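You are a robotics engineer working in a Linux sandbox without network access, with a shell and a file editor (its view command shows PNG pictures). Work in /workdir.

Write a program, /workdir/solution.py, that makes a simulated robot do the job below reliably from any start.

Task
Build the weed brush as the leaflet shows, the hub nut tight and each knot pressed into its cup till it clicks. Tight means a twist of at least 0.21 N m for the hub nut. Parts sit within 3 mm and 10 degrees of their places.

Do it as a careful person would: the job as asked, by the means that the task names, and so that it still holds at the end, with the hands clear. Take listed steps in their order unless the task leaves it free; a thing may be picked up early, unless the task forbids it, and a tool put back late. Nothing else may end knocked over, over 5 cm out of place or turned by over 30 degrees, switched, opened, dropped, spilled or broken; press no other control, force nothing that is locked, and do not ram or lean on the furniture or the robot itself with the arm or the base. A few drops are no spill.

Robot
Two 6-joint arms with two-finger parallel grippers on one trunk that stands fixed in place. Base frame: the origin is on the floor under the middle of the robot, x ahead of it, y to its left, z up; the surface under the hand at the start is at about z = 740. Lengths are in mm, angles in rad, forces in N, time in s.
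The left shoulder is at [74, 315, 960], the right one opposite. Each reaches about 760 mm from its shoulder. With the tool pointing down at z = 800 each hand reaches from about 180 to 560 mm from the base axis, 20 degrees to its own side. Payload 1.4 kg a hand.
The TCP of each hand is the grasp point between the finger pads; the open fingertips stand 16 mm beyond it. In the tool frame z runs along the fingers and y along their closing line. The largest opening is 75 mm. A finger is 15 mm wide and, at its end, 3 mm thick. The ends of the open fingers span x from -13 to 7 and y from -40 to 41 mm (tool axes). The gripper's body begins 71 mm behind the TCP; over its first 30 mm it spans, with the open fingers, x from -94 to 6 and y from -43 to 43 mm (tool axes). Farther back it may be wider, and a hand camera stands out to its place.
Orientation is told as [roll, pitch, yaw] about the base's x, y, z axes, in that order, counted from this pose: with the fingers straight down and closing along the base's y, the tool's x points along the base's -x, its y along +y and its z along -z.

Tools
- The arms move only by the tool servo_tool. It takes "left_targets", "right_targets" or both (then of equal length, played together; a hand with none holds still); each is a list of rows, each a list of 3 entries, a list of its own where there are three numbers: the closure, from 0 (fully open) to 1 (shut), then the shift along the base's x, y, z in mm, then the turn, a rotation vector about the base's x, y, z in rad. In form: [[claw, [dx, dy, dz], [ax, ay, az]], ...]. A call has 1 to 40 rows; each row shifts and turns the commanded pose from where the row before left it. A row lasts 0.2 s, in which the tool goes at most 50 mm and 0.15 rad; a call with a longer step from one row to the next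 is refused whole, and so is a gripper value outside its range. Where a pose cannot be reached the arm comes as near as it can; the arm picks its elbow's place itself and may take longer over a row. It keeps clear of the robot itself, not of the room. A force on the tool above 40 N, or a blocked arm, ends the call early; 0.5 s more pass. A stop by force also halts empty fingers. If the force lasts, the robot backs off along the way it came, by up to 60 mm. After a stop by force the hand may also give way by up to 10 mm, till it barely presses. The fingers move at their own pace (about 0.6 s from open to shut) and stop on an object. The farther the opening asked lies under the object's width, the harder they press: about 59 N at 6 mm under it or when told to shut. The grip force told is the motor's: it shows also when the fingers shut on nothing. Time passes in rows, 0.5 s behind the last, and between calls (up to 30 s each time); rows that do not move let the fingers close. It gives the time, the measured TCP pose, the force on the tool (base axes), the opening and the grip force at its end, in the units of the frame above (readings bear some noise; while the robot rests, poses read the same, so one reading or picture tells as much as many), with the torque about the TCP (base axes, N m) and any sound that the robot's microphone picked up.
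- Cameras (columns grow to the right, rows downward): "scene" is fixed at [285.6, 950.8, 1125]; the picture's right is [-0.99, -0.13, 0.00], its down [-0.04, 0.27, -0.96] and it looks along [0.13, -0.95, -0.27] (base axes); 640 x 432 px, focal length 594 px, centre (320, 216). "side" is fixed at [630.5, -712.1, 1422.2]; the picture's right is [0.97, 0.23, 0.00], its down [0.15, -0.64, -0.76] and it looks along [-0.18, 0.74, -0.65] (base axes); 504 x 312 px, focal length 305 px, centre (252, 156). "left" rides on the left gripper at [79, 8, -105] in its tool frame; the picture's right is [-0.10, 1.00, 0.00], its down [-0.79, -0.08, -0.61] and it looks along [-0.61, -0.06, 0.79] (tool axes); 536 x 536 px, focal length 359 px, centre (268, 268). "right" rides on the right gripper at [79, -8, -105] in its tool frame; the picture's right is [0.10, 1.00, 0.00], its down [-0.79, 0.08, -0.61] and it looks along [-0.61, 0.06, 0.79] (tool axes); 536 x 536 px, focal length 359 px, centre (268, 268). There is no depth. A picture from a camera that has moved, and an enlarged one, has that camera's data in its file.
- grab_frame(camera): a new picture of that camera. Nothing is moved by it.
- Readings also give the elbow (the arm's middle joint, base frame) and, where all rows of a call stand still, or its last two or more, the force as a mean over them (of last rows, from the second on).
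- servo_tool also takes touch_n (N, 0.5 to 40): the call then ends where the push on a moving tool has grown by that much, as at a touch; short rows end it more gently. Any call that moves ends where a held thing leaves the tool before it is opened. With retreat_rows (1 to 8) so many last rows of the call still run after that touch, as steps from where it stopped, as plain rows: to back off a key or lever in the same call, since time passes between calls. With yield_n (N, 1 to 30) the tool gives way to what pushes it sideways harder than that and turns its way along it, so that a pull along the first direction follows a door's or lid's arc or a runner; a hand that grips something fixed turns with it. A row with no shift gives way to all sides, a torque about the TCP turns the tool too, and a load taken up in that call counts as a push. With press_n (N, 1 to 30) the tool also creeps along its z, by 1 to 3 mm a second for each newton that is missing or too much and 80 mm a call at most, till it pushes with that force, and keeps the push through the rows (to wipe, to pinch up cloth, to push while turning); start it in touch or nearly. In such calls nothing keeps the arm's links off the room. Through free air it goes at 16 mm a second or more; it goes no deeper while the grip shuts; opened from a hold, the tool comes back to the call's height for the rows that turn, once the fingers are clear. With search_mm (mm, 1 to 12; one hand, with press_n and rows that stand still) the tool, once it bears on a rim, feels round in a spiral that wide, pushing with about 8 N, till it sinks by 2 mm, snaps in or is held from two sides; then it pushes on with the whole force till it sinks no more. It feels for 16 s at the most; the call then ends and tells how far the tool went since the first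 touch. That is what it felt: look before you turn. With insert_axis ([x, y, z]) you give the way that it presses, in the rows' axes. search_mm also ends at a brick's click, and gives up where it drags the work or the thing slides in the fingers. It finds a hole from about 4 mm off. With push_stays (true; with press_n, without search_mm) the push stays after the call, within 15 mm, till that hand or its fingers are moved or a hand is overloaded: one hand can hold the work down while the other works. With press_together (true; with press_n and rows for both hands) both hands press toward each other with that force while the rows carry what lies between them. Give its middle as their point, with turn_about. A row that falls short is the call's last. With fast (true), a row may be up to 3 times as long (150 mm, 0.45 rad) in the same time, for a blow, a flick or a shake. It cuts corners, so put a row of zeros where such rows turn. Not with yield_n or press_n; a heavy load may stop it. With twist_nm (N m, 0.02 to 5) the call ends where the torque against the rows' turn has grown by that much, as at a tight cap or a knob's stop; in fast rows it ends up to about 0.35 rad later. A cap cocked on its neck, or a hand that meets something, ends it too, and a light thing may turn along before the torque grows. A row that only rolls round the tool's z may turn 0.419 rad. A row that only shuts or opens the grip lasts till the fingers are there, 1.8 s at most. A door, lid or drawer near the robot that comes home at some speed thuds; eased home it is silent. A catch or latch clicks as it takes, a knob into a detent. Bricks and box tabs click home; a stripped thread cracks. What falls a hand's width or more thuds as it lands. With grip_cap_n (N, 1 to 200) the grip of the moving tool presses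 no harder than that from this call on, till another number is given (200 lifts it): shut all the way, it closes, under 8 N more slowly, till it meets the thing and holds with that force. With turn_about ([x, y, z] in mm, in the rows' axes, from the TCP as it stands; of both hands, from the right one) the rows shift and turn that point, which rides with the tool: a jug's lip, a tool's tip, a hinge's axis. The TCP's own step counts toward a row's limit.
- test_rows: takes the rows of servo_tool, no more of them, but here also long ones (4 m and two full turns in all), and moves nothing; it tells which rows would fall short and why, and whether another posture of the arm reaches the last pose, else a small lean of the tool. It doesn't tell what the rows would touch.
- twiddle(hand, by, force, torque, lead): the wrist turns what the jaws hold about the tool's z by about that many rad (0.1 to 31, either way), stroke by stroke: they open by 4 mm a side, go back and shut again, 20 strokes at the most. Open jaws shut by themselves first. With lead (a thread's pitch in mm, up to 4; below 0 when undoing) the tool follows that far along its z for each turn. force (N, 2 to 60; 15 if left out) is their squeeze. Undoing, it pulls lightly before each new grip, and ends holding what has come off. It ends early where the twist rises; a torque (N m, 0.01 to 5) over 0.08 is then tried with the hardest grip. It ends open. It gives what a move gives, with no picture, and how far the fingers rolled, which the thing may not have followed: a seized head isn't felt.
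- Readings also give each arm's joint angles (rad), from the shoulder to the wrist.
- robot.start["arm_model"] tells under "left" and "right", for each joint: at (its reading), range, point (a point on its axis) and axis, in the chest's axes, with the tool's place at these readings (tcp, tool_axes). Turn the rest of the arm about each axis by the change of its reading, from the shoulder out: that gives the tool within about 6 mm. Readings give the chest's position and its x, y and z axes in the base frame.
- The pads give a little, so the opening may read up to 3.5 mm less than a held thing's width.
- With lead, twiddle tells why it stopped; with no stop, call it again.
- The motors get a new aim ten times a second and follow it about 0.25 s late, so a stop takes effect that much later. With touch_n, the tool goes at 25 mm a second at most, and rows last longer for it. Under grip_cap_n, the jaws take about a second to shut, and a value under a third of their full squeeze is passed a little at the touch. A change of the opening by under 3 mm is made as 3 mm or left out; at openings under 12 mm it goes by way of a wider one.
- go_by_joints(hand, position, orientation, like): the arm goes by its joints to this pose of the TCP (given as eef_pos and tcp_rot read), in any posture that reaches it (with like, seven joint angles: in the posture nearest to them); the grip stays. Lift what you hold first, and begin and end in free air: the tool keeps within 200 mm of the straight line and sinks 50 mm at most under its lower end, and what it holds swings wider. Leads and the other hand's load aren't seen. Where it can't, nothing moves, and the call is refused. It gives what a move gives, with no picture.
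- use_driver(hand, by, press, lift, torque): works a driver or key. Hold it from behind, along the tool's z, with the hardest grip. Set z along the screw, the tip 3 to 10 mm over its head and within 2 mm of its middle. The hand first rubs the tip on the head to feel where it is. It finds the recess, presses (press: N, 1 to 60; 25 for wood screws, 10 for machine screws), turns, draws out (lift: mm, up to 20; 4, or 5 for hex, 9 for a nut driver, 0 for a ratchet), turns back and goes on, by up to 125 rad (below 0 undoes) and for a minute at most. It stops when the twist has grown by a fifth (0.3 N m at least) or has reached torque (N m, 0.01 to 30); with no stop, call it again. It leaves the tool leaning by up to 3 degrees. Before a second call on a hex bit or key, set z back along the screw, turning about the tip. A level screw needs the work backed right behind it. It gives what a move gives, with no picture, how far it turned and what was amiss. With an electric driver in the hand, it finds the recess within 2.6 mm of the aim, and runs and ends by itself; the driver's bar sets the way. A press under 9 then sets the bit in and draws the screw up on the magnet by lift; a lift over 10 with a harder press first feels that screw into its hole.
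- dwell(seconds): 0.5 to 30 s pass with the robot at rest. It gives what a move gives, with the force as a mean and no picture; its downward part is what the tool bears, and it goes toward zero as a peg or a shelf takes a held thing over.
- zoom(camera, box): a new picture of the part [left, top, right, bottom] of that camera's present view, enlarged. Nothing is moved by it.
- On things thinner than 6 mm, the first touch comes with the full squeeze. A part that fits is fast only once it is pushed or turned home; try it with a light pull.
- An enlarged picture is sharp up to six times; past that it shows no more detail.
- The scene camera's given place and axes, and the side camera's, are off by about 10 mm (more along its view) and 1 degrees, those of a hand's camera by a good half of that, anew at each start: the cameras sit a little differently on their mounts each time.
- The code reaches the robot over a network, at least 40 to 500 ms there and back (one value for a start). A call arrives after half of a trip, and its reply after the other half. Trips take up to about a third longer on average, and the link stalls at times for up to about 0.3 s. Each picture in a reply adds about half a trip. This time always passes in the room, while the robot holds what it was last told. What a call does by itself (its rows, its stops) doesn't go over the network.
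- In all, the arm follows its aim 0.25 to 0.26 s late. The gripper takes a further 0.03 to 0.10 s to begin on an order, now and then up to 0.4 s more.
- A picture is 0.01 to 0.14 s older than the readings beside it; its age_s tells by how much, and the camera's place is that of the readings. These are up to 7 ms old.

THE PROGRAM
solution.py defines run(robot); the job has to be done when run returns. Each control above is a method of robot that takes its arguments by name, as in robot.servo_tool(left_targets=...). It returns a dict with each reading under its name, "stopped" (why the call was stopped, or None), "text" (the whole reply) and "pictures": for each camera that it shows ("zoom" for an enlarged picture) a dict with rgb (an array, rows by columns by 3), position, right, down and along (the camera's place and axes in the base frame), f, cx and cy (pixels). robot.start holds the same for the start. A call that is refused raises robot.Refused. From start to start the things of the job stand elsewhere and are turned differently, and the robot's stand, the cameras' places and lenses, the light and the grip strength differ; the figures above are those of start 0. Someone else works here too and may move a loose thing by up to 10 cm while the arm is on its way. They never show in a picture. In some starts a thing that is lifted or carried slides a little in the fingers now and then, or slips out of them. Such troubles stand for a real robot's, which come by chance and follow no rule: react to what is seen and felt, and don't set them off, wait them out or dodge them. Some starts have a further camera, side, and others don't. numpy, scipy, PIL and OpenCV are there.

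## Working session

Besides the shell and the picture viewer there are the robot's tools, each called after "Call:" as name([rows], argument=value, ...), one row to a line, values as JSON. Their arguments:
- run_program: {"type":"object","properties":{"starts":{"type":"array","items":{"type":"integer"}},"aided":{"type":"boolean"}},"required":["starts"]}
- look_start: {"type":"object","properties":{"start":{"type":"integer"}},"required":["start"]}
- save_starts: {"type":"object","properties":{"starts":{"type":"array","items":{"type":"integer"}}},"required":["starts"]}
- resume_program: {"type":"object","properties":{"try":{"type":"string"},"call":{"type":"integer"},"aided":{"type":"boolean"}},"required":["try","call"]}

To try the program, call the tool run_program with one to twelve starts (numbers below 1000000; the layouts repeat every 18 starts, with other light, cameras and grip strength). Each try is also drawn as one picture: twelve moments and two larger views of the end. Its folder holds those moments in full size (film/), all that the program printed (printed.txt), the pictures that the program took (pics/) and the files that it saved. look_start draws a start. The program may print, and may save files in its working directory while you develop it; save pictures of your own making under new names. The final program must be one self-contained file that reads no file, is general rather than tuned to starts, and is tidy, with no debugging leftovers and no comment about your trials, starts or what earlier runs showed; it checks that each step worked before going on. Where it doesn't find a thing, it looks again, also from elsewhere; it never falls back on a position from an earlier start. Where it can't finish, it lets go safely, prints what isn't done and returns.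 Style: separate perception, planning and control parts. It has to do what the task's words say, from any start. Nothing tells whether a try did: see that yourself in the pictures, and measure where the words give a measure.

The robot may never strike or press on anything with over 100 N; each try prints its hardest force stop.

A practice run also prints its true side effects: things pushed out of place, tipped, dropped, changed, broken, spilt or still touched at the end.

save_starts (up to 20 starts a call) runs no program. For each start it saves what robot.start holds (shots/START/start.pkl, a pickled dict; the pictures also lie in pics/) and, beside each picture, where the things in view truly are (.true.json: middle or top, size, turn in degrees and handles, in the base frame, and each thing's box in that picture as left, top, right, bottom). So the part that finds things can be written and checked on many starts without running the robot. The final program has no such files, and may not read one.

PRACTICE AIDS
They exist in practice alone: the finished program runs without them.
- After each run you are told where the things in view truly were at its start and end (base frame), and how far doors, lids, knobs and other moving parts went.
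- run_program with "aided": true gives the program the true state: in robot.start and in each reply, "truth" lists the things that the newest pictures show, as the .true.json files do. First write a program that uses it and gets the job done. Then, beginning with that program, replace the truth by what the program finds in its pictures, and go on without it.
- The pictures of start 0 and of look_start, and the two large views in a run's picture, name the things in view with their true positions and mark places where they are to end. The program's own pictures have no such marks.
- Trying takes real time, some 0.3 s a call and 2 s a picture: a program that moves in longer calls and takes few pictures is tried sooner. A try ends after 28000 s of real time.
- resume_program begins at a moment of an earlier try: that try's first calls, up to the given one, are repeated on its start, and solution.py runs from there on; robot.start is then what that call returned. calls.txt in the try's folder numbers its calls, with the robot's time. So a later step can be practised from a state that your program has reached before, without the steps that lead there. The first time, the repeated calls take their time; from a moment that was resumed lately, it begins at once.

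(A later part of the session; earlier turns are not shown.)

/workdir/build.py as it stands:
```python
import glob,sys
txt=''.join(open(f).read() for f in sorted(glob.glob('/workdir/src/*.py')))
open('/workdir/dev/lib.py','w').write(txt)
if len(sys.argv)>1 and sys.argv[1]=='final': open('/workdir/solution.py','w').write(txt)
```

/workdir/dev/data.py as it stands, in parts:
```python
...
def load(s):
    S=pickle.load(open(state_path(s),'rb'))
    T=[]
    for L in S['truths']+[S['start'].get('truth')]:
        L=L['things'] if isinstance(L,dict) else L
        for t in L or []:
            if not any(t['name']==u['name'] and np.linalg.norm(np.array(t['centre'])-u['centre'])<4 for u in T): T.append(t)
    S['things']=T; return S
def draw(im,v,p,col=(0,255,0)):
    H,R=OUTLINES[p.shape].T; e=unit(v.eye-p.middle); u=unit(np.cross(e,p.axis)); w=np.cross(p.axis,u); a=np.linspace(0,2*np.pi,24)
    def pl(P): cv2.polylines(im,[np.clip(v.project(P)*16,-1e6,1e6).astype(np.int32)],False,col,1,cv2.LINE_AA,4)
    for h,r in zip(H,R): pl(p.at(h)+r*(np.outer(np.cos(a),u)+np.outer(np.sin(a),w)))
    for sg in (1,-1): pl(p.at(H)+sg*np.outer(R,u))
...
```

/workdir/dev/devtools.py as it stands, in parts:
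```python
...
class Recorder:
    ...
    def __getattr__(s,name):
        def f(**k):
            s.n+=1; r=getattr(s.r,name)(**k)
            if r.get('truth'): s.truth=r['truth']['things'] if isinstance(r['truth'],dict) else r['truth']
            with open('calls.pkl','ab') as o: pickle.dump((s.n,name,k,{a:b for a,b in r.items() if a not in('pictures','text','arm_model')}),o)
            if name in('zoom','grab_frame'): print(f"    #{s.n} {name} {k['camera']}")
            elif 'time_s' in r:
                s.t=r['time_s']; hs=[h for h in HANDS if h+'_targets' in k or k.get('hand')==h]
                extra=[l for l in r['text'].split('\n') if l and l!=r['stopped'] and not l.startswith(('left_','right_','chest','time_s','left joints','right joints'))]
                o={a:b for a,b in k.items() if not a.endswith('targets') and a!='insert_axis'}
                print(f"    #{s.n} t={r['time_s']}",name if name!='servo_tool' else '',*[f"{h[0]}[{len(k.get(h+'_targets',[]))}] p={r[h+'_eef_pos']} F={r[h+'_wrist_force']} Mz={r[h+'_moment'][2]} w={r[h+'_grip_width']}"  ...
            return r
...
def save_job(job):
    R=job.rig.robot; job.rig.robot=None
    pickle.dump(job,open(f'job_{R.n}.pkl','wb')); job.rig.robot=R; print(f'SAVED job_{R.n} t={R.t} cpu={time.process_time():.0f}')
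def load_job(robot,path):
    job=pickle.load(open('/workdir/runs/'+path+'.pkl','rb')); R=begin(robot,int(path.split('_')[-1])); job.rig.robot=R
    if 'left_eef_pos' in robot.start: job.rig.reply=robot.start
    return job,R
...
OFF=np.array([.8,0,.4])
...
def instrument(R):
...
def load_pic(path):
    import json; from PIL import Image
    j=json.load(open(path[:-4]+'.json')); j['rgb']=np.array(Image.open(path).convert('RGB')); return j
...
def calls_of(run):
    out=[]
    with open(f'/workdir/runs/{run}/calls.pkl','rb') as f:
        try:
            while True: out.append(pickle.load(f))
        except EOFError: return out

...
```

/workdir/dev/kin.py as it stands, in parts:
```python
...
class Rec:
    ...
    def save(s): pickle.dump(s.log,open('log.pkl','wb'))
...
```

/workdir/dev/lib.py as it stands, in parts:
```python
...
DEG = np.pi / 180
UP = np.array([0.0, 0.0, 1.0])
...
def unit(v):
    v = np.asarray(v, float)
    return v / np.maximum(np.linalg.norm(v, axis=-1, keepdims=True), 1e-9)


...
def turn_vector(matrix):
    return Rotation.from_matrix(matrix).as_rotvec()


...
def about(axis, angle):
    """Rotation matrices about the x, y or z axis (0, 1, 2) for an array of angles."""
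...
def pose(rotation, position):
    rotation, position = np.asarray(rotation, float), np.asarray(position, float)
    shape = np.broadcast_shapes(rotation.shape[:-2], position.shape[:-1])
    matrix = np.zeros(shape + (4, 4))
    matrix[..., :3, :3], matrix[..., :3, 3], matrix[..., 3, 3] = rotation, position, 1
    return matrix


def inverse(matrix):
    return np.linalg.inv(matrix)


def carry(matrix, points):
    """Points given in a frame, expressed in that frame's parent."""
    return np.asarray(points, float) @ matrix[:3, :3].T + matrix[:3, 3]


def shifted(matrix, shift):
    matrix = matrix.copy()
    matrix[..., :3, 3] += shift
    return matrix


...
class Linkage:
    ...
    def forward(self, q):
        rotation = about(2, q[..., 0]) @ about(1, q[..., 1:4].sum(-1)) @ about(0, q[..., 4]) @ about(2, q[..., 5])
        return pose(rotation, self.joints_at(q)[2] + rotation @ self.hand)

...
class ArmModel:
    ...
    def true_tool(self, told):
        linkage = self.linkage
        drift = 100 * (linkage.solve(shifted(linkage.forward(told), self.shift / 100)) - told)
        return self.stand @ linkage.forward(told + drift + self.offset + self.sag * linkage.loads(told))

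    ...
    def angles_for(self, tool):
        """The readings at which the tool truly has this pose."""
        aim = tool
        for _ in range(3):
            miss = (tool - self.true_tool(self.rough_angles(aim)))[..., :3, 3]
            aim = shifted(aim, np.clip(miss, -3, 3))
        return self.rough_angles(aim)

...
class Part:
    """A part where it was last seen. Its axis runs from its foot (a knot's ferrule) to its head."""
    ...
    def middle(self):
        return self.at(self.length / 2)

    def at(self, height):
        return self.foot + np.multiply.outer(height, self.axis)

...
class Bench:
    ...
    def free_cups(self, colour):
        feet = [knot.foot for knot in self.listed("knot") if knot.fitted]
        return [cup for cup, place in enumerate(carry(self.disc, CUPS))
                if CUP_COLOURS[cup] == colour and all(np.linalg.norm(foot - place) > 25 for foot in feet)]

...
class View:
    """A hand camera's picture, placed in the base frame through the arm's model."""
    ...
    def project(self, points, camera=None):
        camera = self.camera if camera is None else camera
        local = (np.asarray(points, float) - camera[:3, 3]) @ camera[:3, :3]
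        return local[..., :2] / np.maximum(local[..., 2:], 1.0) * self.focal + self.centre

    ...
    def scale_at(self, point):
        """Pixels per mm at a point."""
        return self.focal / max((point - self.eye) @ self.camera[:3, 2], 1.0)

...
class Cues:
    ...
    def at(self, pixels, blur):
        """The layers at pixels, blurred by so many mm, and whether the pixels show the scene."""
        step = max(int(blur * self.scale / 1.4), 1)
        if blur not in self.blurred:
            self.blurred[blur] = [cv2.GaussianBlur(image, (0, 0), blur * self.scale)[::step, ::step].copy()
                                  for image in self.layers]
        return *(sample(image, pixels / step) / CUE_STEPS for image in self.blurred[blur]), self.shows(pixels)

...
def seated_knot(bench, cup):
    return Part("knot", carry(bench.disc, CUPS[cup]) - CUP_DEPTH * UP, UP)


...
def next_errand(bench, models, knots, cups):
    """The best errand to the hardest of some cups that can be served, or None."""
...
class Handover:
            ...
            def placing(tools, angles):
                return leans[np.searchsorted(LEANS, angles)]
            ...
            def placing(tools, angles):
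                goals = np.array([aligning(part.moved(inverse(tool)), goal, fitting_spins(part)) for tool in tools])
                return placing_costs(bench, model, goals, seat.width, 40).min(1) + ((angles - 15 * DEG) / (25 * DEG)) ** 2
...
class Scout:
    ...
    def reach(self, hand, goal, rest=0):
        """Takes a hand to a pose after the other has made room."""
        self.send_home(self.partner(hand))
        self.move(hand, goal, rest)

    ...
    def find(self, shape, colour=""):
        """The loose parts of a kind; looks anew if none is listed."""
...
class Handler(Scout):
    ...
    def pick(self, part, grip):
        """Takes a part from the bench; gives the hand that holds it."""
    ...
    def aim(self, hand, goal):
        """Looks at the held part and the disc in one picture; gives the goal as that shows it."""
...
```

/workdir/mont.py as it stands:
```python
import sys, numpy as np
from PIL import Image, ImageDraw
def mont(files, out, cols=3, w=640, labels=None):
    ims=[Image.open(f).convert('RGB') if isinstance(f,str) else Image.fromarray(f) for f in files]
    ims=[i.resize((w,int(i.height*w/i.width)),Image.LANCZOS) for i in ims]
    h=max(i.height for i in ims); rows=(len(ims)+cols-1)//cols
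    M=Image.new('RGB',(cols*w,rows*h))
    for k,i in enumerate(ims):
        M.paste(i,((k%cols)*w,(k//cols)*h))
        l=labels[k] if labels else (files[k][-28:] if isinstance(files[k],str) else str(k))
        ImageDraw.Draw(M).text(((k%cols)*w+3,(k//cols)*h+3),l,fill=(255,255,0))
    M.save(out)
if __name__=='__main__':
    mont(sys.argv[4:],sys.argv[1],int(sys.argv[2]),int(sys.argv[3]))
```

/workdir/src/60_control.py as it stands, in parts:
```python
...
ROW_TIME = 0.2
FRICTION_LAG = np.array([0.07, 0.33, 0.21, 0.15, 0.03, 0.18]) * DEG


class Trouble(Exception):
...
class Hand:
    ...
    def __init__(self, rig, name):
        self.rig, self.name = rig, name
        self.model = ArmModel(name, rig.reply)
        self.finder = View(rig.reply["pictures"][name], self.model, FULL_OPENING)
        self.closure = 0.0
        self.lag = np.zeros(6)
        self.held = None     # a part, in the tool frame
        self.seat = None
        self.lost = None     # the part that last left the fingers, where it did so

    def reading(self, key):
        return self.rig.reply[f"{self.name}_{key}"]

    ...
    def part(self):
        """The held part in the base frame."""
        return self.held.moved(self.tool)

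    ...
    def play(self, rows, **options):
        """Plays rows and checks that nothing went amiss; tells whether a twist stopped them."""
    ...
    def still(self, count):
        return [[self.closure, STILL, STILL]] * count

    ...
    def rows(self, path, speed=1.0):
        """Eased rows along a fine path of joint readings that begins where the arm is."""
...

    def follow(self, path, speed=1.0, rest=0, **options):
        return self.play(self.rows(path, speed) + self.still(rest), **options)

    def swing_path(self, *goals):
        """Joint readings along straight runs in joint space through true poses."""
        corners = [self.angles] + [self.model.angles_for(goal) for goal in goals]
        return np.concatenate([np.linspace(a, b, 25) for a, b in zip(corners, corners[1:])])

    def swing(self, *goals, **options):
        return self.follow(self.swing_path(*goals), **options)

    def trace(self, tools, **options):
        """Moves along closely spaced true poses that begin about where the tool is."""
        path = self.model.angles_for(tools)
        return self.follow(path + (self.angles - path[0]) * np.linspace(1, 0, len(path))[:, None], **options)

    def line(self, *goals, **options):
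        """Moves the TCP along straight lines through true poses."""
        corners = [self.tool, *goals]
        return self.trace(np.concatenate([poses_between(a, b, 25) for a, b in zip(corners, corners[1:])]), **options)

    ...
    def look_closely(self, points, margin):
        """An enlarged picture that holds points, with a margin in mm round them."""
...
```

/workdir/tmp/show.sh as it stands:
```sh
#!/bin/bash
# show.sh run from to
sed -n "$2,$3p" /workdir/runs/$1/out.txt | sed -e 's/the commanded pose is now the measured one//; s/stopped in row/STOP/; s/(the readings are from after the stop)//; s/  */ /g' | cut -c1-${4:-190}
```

```bash
cd /workdir && ls runs/024_start36/pics | sed -n '/^23[0-9]/p;/^24[0-2]/p' | tr '\n' ' '; cat > tmp/ov.py <<'E'
import sys; sys.path.insert(0,'/workdir/dev')
from data import *
job=pickle.load(open('/workdir/runs/024_start36/job_194.pkl','rb'))
C={c[0]:c for c in calls_of('024_start36')}
ims=[]
for n,f,op in((196,'233',46),(204,'241',22.4)):
    v=View(load_pic(f'/workdir/runs/024_start36/pics/{f}_zoom.png'),job.models['left'],op)
    T=C[n][3]['truth']; T=T['things'] if isinstance(T,dict) else T
    im=v.rgb.copy()
    for t in T:
        if 'knot' in t['name'] and t.get('tilt',0)<5:
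            p=Part('knot',np.array(t['centre'])+OFF-30.5*UP,UP); draw(im,v,p,(0,255,0))
            print(n,t['name'],t['centre'],t.get('box'))
    a=np.linspace(0,2*np.pi,30)
    for i,m in enumerate(job.bench.marks):
        for r in ((7.5,12.6) if i<18 else (7.7,)):
            cv2.polylines(im,[np.clip(v.project(m+r*np.c_[np.cos(a),np.sin(a),0*a])*16,-1e6,1e6).astype(np.int32)],False,(255,0,255),1,cv2.LINE_AA,4)
    print(im.shape,v.eye,v.scale_at(job.bench.disc[:3,3]))
    ims.append(im)
from PIL import Image
Image.fromarray(np.hstack(ims)).save('tmp/a.png')
E
./py tmp/ov.py
```

```text
230_zoom.json 230_zoom.png 233_zoom.json 233_zoom.png 241_zoom.json 241_zoom.png 196 white knot [470.0, 225.0, 779.0] None
196 white knot [410.0, 337.0, 779.0] None
196 white knot [410.0, -221.0, 779.0] None
196 brown knot [470.0, 337.0, 779.0] None
196 brown knot [470.0, -165.0, 779.0] None
196 black knot [530.0, 225.0, 779.0] None
196 black knot [530.0, 281.0, 779.0] None
(536, 536, 3) [265.84 332.03 923.37] 2.663721426265842
204 white knot [470.0, 225.0, 779.0] None
204 white knot [547.0, 59.0, 817.0] None
204 white knot [410.0, -221.0, 779.0] None
204 brown knot [470.0, 337.0, 779.0] None
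204 brown knot [470.0, -165.0, 779.0] None
204 black knot [530.0, 225.0, 779.0] None
204 black knot [530.0, 281.0, 779.0] None
(536, 536, 3) [450.9  115.59 902.93] 4.33734891416876
```

View /workdir/tmp/a.png

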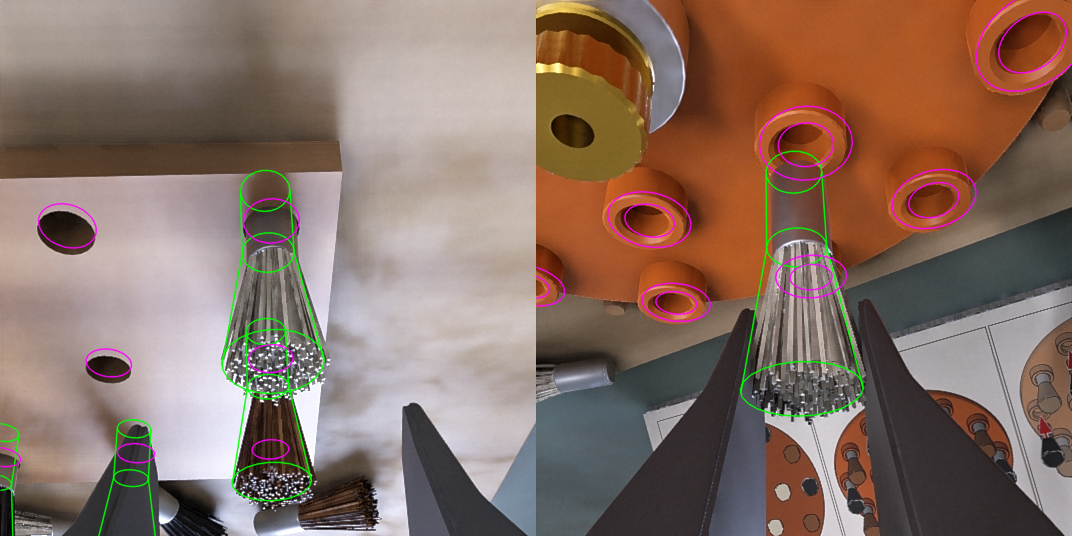

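```bash
cd /workdir
python3 - <<'E'
import re
s=open('/workdir/src/60_control.py').read()
s=s.replace('''FRICTION_LAG = np.array([0.07, 0.33, 0.21, 0.15, 0.03, 0.18]) * DEG
''','''FRICTION_LAG = np.array([0.07, 0.33, 0.21, 0.15, 0.03, 0.18]) * DEG
STIFFNESS = np.array([80.0, 80.0, 80.0, 10.0, 10.0, 10.0])     # of the joints, in N m a rad
''')
s=s.replace('''        self.lag = np.zeros(6)
''','''        self.lag = np.zeros(6)
        self.strain = np.zeros(6)    # by which the joints' aims lie beyond what the hand bears on
''')
s=s.replace('''    def follow(self, path, speed=1.0, rest=0, **options):
        return self.play(self.rows(path, speed) + self.still(rest), **options)
''','''    def follow(self, path, speed=1.0, rest=0, **options):
        """Takes any push off, then moves along a path of joint readings."""
        path = np.r_[np.linspace(path[0] + self.strain, path[0], 12), path]
        self.strain = np.zeros(6)
        return self.play(self.rows(path, speed) + self.still(rest), **options)

    def strain_for(self, force, point):
        """The strain under which the hand exerts a force at a point that rides with it."""
        step = 1e-3
        places = self.model.true_tool(self.angles + step * np.eye(6)) @ inverse(self.tool) @ np.r_[point, 1]
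        return (places[:, :3] - point) / step @ force / 1000 / STIFFNESS

    def bear(self, aim, speed=0.3, rest=2):
        """Aims the joints at readings that what the hand bears on may keep them from."""
        path = np.linspace(self.angles + self.strain, aim, 25)
        self.strain = np.zeros(6)
        self.play(self.rows(path, speed) + self.still(rest))
        self.strain = aim - self.angles
''')
open('/workdir/src/60_control.py','w').write(s)
E
python3 build.py; cat > dev/e1.py <<'E'
from devtools import *
def jac(h):
    L=h.model.linkage; q=h.angles; T=L.forward(q); Ts=L.forward(q+1e-4*np.eye(6))
    return np.c_[(Ts[:,:3,3]-T[:3,3])/1e-4/1000, np.array([turn_vector(t[:3,:3]@T[:3,:3].T) for t in Ts])/1e-4]
def tau(h): return jac(h)@np.r_[h.reading('wrist_force'),h.reading('moment')]
def truth_of(R,p,name='knot'):
    t=min([t for t in R.truth if t['name'].endswith(name)],key=lambda t:np.linalg.norm(t['centre']-p)); return np.array(t['centre']),t.get('tilt'),t.get('yaw')
def rep(R,h,goal,tag,pic=True):
    if pic: h.look_closely([goal.at(11.5),h.part.at(40)],22)
    print(tag,'foot-goal',(h.part.foot-goal.foot).round(1),'ax',(h.part.axis[:2]/DEG).round(1),'strain',(h.strain/DEG).round(2),'tau',tau(h).round(2),'truth',truth_of(R,h.part.middle) if pic else '','model',h.part.middle.round(1))
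def run(robot):
  try:
    job,R=load_job(robot,'024_start36/job_194'); instrument(R)
    for h in job.hands.values(): h.strain=np.zeros(6)
    e=next_errand(job.bench,job.models,job.find('knot','white'),job.bench.free_cups('white'))
    h=job.pick(e.knot,e.grip); goal=seated_knot(job.bench,e.cup)
    job.reach(h,shifted(job.placing(h,goal,29),29*UP),rest=4); goal=job.aim(h,goal); job.goal=goal; save_job(job)
    tool=job.placing(h,goal,29,h.tool)
    out=unit((goal.foot-h.model.linkage.base)*[1,1,0]); side=np.cross(UP,out); print('out',out)
    for a,b in [(-5,0),(-3,0),(-2,0),(-1,0),(0,0),(1,0),(2,0),(3,0),(4,0),(0,2),(0,3),(0,-2),(0,-3)]:
        T=shifted(tool,a*out+b*side); print('TRY',a,b)
        h.line(shifted(h.tool,(27-(h.part.foot[2]-goal.foot[2]))*UP),shifted(T,27*UP),speed=0.4)
        h.line(shifted(T,14*UP),speed=0.25,rest=2); rep(R,h,goal,' above')
        h.bear(h.model.angles_for(shifted(T,8*UP))+h.strain_for(-2.5*UP,h.part.foot),speed=0.15); rep(R,h,goal,' down')
    h.line(shifted(h.tool,20*UP),speed=0.4); save_job(job)
  except Exception: traceback.print_exc(file=sys.stdout)
E
cat > solution.py <<'E'
import sys; sys.path.insert(0,'/workdir/dev')
from e1 import run
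E
```

```text
(no output)
```

Call:
resume_program(try="024_start36", call=194, aided=true)

```text
start 36: the program ran to its end; ended at 631 s after 75 calls; force stops 0; side effects: wb white2 is still touched; picture: runs/025_start36/film.png
truly, at the start (base frame, mm): drive hub middle [348.0, 200.0, 756.0], turned -76.0 degrees; hub nut middle [595.0, -333.0, 759.0], turned -157.0 degrees; white knot middle [600.0, 222.0, 758.0], turned -6.0 degrees; white knot middle [470.0, 224.0, 779.0], turned 92.0 degrees; white knot middle [410.0, 337.0, 779.0], turned -90.0 degrees; white knot middle [580.0, -171.0, 758.0], turned 67.0 degrees; white knot middle [410.0, -221.0, 779.0], turned -90.0 degrees; white knot middle [619.0, -129.0, 758.0], turned -7.0 degrees; brown knot middle [552.0, 180.0, 758.0], turned 50.0 degrees; brown knot middle [591.0, 357.0, 758.0], turned -131.0 degrees; brown knot middle [470.0, 337.0, 779.0], turned -90.0 degrees; brown knot middle [470.0, -165.0, 779.0], turned -90.0 degrees; brown knot middle [569.0, -217.0, 758.0], turned 179.0 degrees; brown knot middle [353.0, -330.0, 758.0], turned -70.0 degrees; black knot middle [530.0, 225.0, 779.0], turned -90.0 degrees; black knot middle [530.0, 281.0, 779.0], turned -90.0 degrees
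truly, at the end (base frame, mm): drive hub middle [503.0, 30.0, 766.0], turned -91.0 degrees; hub nut middle [503.0, 30.0, 784.0], turned -129.0 degrees; white knot middle [600.0, 222.0, 759.0], turned -4.0 degrees; white knot middle [470.0, 225.0, 779.0], turned 92.0 degrees; white knot middle [540.0, 59.0, 818.0], turned -123.0 degrees; white knot middle [580.0, -171.0, 758.0], turned 67.0 degrees; white knot middle [410.0, -221.0, 779.0], turned -90.0 degrees; white knot middle [619.0, -129.0, 759.0], turned -5.0 degrees; brown knot middle [551.0, 180.0, 758.0], turned 50.0 degrees; brown knot middle [590.0, 358.0, 758.0], turned -131.0 degrees; brown knot middle [470.0, 337.0, 779.0], turned -90.0 degrees; brown knot middle [470.0, -165.0, 779.0], turned -90.0 degrees; brown knot middle [569.0, -217.0, 758.0], turned 179.0 degrees; brown knot middle [353.0, -329.0, 758.0], turned -71.0 degrees; black knot middle [530.0, 225.0, 779.0], turned -90.0 degrees; black knot middle [530.0, 281.0, 779.0], turned -90.0 degrees
```

```bash
cd /workdir; grep -vE "^ +(#|off)" runs/025_start36/out.txt | cut -c1-260; tmp/show.sh 025_start36 18 60 160
```

```text
PICK left white knot [410.16 336.89 779.5 ] [0. 0. 1.] seat 52.0 angle 25 open 36.5 cost 0.2
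  seen white knot [414.86 338.3  779.5 ] ax=[0. 0. 1.] tilt=0.0 | ERR [4.1 1.3 0.1] tilt=0 yaw=-90.0 white knot q 0.68 open 36.5 cost 0.0
  take True 22.4 part in tool [2.49 1.   7.8 ] [-0.43  0.   -0.9 ]
  inhand q 1.49 dfoot [-0.46 -0.64  0.21] dtop [ 2.88 -0.84  0.13] white knot [554.57  58.72 818.53] ax=[ 0.05 -0.    1.  ] tilt=3.0 | ERR [ 4.8 -1.3 -0.9] tilt=1 yaw=-122.0 white knot
  disc (array([504.5,  30.6]), -1.38) []
SAVED job_203 t=544.4 cpu=3
out [ 0.9  -0.44 -0.  ]
TRY -5 0
 above foot-goal [-3.7  1.9 15.3] ax [-0.5  0.2] strain [0. 0. 0. 0. 0. 0.] tau [-0.01 -0.46 -0.36 -0.14 -0.    0.04] truth (array([544.,  61., 806.]), 4, -122.0) model [549.7  59.4 805.3]
 down foot-goal [-6.3  3.4  9.9] ax [ 0.4 -0.2] strain [0.   1.07 0.91 0.2  0.27 0.27] tau [ 0.   -2.49 -1.69 -0.47 -0.04  0.02] truth (array([542.,  62., 802.]), 3, -121.0) model [547.6  60.7 799.9]
TRY -3 0
 above foot-goal [-2.6  1.1 14.1] ax [ 0. -0.] strain [0. 0. 0. 0. 0. 0.] tau [-0.03 -0.24 -0.23 -0.11 -0.01 -0.03] truth (array([545.,  60., 804.]), 3, -122.0) model [551.   58.5 804.1]
 down foot-goal [-3.8  1.8 10.2] ax [ 0.1 -0.1] strain [0.02 1.2  0.65 0.59 0.15 0.03] tau [ 0.32 -1.84 -0.96 -0.09 -0.14  0.09] truth (array([544.,  60., 802.]), 3, -122.0) model [549.9  59.2 800.2]
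TRY -2 0
 above foot-goal [-0.4  0.5 16.4] ax [-0.5  0.1] strain [0. 0. 0. 0. 0. 0.] tau [-0.09 -0.01  0.11  0.1   0.04 -0.03] truth (array([546.,  59., 807.]), 3, -122.0) model [553.   58.  806.4]
 down foot-goal [-4.1  0.8 10.2] ax [ 0.2 -0. ] strain [0.1  1.33 0.43 0.65 0.15 0.25] tau [-0.03 -2.38 -1.37 -0.23 -0.01  0.  ] truth (array([544.,  60., 802.]), 2, -122.0) model [549.7  58.3 800.2]
TRY -1 0
 above foot-goal [-0.4  0.5 15.2] ax [-0.   0.1] strain [0. 0. 0. 0. 0. 0.] tau [ 0.13  0.32  0.71  0.53 -0.02  0.01] truth (array([546.,  58., 806.]), 3, -122.0) model [553.3  58.  805.2]
 down foot-goal [-2.3  0.5 10.3] ax [0.1 0.1] strain [-0.    1.38  0.3   0.89 -0.12 -0.24] tau [ 0.7  -2.39 -1.78 -0.6  -0.23  0.05] truth (array([545.,  59., 802.]), 2, -122.0) model [551.3  58.  800.3]
TRY 0 0
 above foot-goal [-0.6  0.  14.5] ax [-0.1  0.3] strain [0. 0. 0. 0. 0. 0.] tau [-0.06 -0.48 -0.25 -0.02  0.02  0.01] truth (array([546.,  58., 805.]), 2, -122.0) model [553.1  57.6 804.5]
 down foot-goal [-2.5  0.7 10. ] ax [ 0.5 -0.4] strain [ 0.09  0.97  1.16 -0.13  0.13 -0.24] tau [-0.26 -1.9  -0.74  0.16  0.08 -0.05] truth (array([545.,  59., 802.]), 2, -122.0) model [551.4  57.9 800. ]
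TRY 1 0
 above foot-goal [-1.7  0.8 11.9] ax [ 0.2 -0.1] strain [0. 0. 0. 0. 0. 0.] tau [-0.07 -0.27 -0.31 -0.2   0.02 -0.01] truth (array([545.,  59., 802.]), 2, -122.0) model [552.1  58.2 801.9]
 down foot-goal [-2.5  0.8 10. ] ax [ 0.7 -0.4] strain [ 0.02  0.95  1.27 -0.48  0.02 -0.15] tau [ 0.03 -1.76 -0.72  0.11  0.01 -0.  ] truth (array([545.,  59., 802.]), 1, -122.0) model [551.6  58.  800. ]
TRY 2 0
 above foot-goal [ 1.2 -0.8 15.3] ax [0.2 0.1] strain [0. 0. 0. 0. 0. 0.] tau [ 0.24 -0.18 -0.07  0.02 -0.06 -0.03] truth (array([548.,  58., 806.]), 2, -122.0) model [555.   56.7 805.3]
 down foot-goal [-1.2 -0.6  9.8] ax [ 0.4 -0.2] strain [0.14 1.21 0.66 0.27 0.24 0.25] tau [ 0.12 -2.01 -1.29 -0.31 -0.05  0.02] truth (array([546.,  59., 802.]), 1, -122.0) model [552.7  56.7 799.8]
TRY 3 0
 above foot-goal [ 1.9 -0.3 12.5] ax [-0.2  0. ] strain [0. 0. 0. 0. 0. 0.] tau [-0.22  0.22 -0.   -0.08  0.04 -0.07] truth (array([548.,  58., 803.]), 2, -122.0) model [555.5  57.2 802.5]
 down foot-goal [-0.1 -0.3  9.8] ax [ 0.5 -0.3] strain [ 0.04  1.07  0.97 -0.04  0.14  0.06] tau [-0.37 -1.61 -0.61  0.17  0.11 -0.03] truth (array([547.,  59., 802.]), 1, -122.0) model [553.8  57.  799.8]
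TRY 4 0
 above foot-goal [ 2.7 -1.  14.3] ax [ 0.  -0.1] strain [0. 0. 0. 0. 0. 0.] tau [-0.25  0.51  0.69  0.46  0.07 -0.05] truth (array([549.,  58., 805.]), 1, -123.0) model [556.4  56.4 804.3]
 down foot-goal [ 0.  -0.5  9.7] ax [ 0.7 -0.3] strain [ 0.01  1.12  0.88 -0.14  0.01  0.03] tau [-0.77 -1.69 -0.77  0.04  0.19 -0.06] truth (array([547.,  58., 802.]), 1, -122.0) model [554.   56.8 799.7]
TRY 0 2
 above foot-goal [ 1.4  1.1 15.9] ax [-0.3  0.2] strain [0. 0. 0. 0. 0. 0.] tau [-0.14 -0.13 -0.05  0.01  0.01 -0.  ] truth (array([547.,  59., 807.]), 1, -123.0) model [554.9  58.7 805.9]
 down foot-goal [-1.7  2.3  9.8] ax [0.5 0. ] strain [-0.    1.17  0.73  0.29  0.02  0.37] tau [ 0.06 -2.1  -0.89  0.12 -0.01  0.03] truth (array([545.,  60., 802.]), 1, -122.0) model [552.2  59.7 799.8]
TRY 0 3
 above foot-goal [ 3.1  2.3 17.4] ax [-0.3  0.1] strain [0. 0. 0. 0. 0. 0.] tau [-0.05  0.49  0.21  0.03 -0.   -0.04] truth (array([549.,  60., 808.]), 1, -122.0) model [556.6  59.8 807.4]
 down foot-goal [0.5 2.5 9.9] ax [-0.1  0.1] strain [ 0.01  1.35  0.25  1.13 -0.07 -0.22] tau [ 0.35 -2.38 -1.3  -0.18 -0.1   0.04] truth (array([546.,  62., 802.]), 1, -123.0) model [554.1  60.  799.9]
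TRY 0 -2
 above foot-goal [-0.9 -1.9 15.7] ax [-0.3  0.1] strain [0. 0. 0. 0. 0. 0.] tau [ 0.06 -0.02 -0.03 -0.02 -0.01  0.01] truth (array([545.,  59., 806.]), 1, -123.0) model [552.5  55.6 805.7]
 down foot-goal [-3.7 -1.1  9.9] ax [ 0.4 -0.3] strain [0.1  1.16 0.78 0.17 0.27 0.25] tau [ 0.52 -2.43 -1.53 -0.37 -0.19  0.04] truth (array([542.,  59., 802.]), 2, -122.0) model [550.2  56.2 799.9]
TRY 0 -3
 above foot-goal [-3.3 -2.3 13.8] ax [-0.   0.1] strain [0. 0. 0. 0. 0. 0.] tau [ 0.39 -0.31 -0.37 -0.22 -0.1   0.05] truth (array([542.,  58., 805.]), 1, -123.0) model [550.3  55.2 803.8]
 down foot-goal [-4.5 -1.3  9.8] ax [ 0.5 -0.3] strain [0.03 1.24 0.62 0.16 0.21 0.15] tau [-0.02 -2.03 -1.14 -0.17 -0.03 -0.02] truth (array([542.,  58., 802.]), 2, -123.0) model [549.5  56.  799.8]
SAVED job_269 t=631.3 cpu=4
 disc (array([504.5, 30.6]), -1.38) []
SAVED job_203 t=544.4 cpu=3
out [ 0.9 -0.44 -0. ]
TRY -5 0
 #204 t=546.8 l[5] p=[542.8, 56.1, 849.9] F=[2.1, -0.9, 0.0] Mz=-0.01 w=22.4 
 off [-0.1 1.1 -0.6] 0.5 elbow 69
 #205 t=548.6 l[5] p=[543.0, 54.7, 838.8] F=[0.3, -0.1, 0.8] Mz=-0.04 w=22.4 
 off [ 0.3 -0.1 1.2] 0.5 elbow 72
 #206 zoom left
 above foot-goal [-3.7 1.9 15.3] ax [-0.5 0.2] strain [0. 0. 0. 0. 0. 0.] tau [-0.01 -0.46 -0.36 -0.14 -0. 0.04] truth (array([544., 61., 806.]), 4, -122.0) mod
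 #207 t=551.3 l[8] p=[541.3, 55.7, 833.4] F=[0.8, -0.4, 4.8] Mz=0.0 w=22.7 
 #208 zoom left
 down foot-goal [-6.3 3.4 9.9] ax [ 0.4 -0.2] strain [0. 1.07 0.91 0.2 0.27 0.27] tau [ 0. -2.49 -1.69 -0.47 -0.04 0.02] truth (array([542., 62., 802.]), 3, -12
TRY -3 0
 #209 t=553.2 l[4] p=[544.8, 55.0, 849.2] F=[-3.0, 1.5, -1.5] Mz=0.04 w=22.7 
 off [ 0.2 0.9 -1.3] 0.4 elbow 68
 #210 t=555.0 l[5] p=[544.6, 53.6, 837.6] F=[0.3, -0.3, 0.4] Mz=0.04 w=22.7 
 off [ 0.1 -0.3 0.1] 0.1 elbow 70
 #211 zoom left
 above foot-goal [-2.6 1.1 14.1] ax [ 0. -0.] strain [0. 0. 0. 0. 0. 0.] tau [-0.03 -0.24 -0.23 -0.11 -0.01 -0.03] truth (array([545., 60., 804.]), 3, -122.0) m
 #212 t=557.8 l[8] p=[543.5, 54.2, 833.7] F=[-0.3, 0.9, 3.8] Mz=-0.04 w=22.7 
 #213 zoom left
 down foot-goal [-3.8 1.8 10.2] ax [ 0.1 -0.1] strain [0.02 1.2 0.65 0.59 0.15 0.03] tau [ 0.32 -1.84 -0.96 -0.09 -0.14 0.09] truth (array([544., 60., 802.]), 3
TRY -2 0
 #214 t=559.8 l[4] p=[545.2, 54.0, 848.3] F=[0.8, 0.6, -1.1] Mz=0.0 w=22.7 
 off [-0.3 0.4 -2.2] 0.2 elbow 68
 #215 t=561.5 l[5] p=[546.3, 53.3, 840.0] F=[-0.6, 0.1, 0.1] Mz=0.01 w=22.7 
 off [ 0.9 -0.2 2.4] 0.5 elbow 70
 #216 zoom left
 above foot-goal [-0.4 0.5 16.4] ax [-0.5 0.1] strain [0. 0. 0. 0. 0. 0.] tau [-0.09 -0.01 0.11 0.1 0.04 -0.03] truth (array([546., 59., 807.]), 3, -122.0) mode
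 #217 t=564.2 l[8] p=[543.3, 53.3, 833.7] F=[-0.3, 0.1, 4.8] Mz=0.0 w=22.7 
 #218 zoom left
 down foot-goal [-4.1 0.8 10.2] ax [ 0.2 -0. ] strain [0.1 1.33 0.43 0.65 0.15 0.25] tau [-0.03 -2.38 -1.37 -0.23 -0.01 0. ] truth (array([544., 60., 802.]), 2,
TRY -1 0
 #219 t=566.2 l[4] p=[545.9, 53.0, 847.8] F=[-1.1, 1.6, -0.3] Mz=0.0 w=22.4 
 off [-0.5 -0.2 -2.7] 0.5 elbow 67
 #220 t=568.0 l[5] p=[546.8, 53.2, 838.8] F=[-2.0, 1.3, -0.1] Mz=-0.01 w=22.4 
 off [0.5 0.2 1.2] 0.1 elbow 69
 #221 zoom left
 above foot-goal [-0.4 0.5 15.2] ax [-0. 0.1] strain [0. 0. 0. 0. 0. 0.] tau [ 0.13 0.32 0.71 0.53 -0.02 0.01] truth (array([546., 58., 806.]), 3, -122.0) model
 #222 t=570.7 l[8] p=[544.9, 53.1, 833.8] F=[2.0, 0.4, 4.4] Mz=0.01 w=22.4 
 #223 zoom left
 down foot-goal [-2.3 0.5 10.3] ax [0.1 0.1] strain [-0. 1.38 0.3 0.89 -0.12 -0.24] tau [ 0.7 -2.39 -1.78 -0.6 -0.23 0.05] truth (array([545., 59., 802.]), 2, -
```

```bash
cd /workdir && ls runs/025_start36/pics | grep png | tr '\n' ' '; cat > tmp/ov.py <<'E'
import sys; sys.path.insert(0,'/workdir/dev')
from data import *
job=pickle.load(open('/workdir/runs/025_start36/job_203.pkl','rb'))
Z=[c for c in calls_of('025_start36') if c[1]=='zoom']; F=sorted(glob.glob('/workdir/runs/025_start36/pics/*_zoom.png')); print(len(Z),len(F))
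F=F[-len(Z):]
ims=[]
disc=pose(about(2,-1*DEG),np.array([503,30,771])+OFF)
for k in (1,3,18,19):
    c,f=Z[k],F[k]
    v=View(load_pic(f),job.models['left'],22.4)
    T=c[3]['truth']; T=T['things'] if isinstance(T,dict) else T
    t=min(T,key=lambda t:np.linalg.norm(np.array(t['centre'])-[547,59,805])); print(c[0],t)
    im=v.rgb.copy()
    p=Part('knot',np.array(t['centre'])+OFF-30.5*UP,UP); draw(im,v,p,(0,255,0))
    a=np.linspace(0,2*np.pi,30)
    for i,m in enumerate(carry(disc,CUPS)):
        for r in (7.5,12.6):
            cv2.polylines(im,[np.clip(v.project(m+r*np.c_[np.cos(a),np.sin(a),0*a])*16,-1e6,1e6).astype(np.int32)],False,(255,0,255),1,cv2.LINE_AA,4)
    ims.append(im)
from PIL import Image
Image.fromarray(np.vstack([np.hstack(ims[:2]),np.hstack(ims[2:])])).save('tmp/a.png')
E
./py tmp/ov.py
```

```text
231_zoom.png 234_zoom.png 241_zoom.png 244_zoom.png 246_zoom.png 250_zoom.png 252_zoom.png 255_zoom.png 257_zoom.png 260_zoom.png 262_zoom.png 265_zoom.png 267_zoom.png 270_zoom.png 272_zoom.png 276_zoom.png 278_zoom.png 281_zoom.png 283_zoom.png 286_zoom.png 288_zoom.png 291_zoom.png 293_zoom.png 296_zoom.png 299_zoom.png 302_zoom.png 304_zoom.png 307_zoom.png 309_zoom.png 28 29
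203 {'name': 'white knot', 'centre': [549.0, 60.0, 819.0], 'size': [25.0, 25.0, 61.0], 'yaw': -122.0, 'tilt': 1, 'foot_top_z': [789.0, 850.0]}
208 {'name': 'white knot', 'centre': [542.0, 62.0, 802.0], 'size': [25.0, 25.0, 61.0], 'yaw': -121.0, 'tilt': 3, 'foot_top_z': [770.0, 833.0]}
246 {'name': 'white knot', 'centre': [549.0, 58.0, 805.0], 'size': [25.0, 25.0, 61.0], 'yaw': -123.0, 'tilt': 1, 'foot_top_z': [774.0, 836.0]}
248 {'name': 'white knot', 'centre': [547.0, 58.0, 802.0], 'size': [25.0, 25.0, 61.0], 'yaw': -122.0, 'tilt': 1, 'foot_top_z': [771.0, 832.0]}
```

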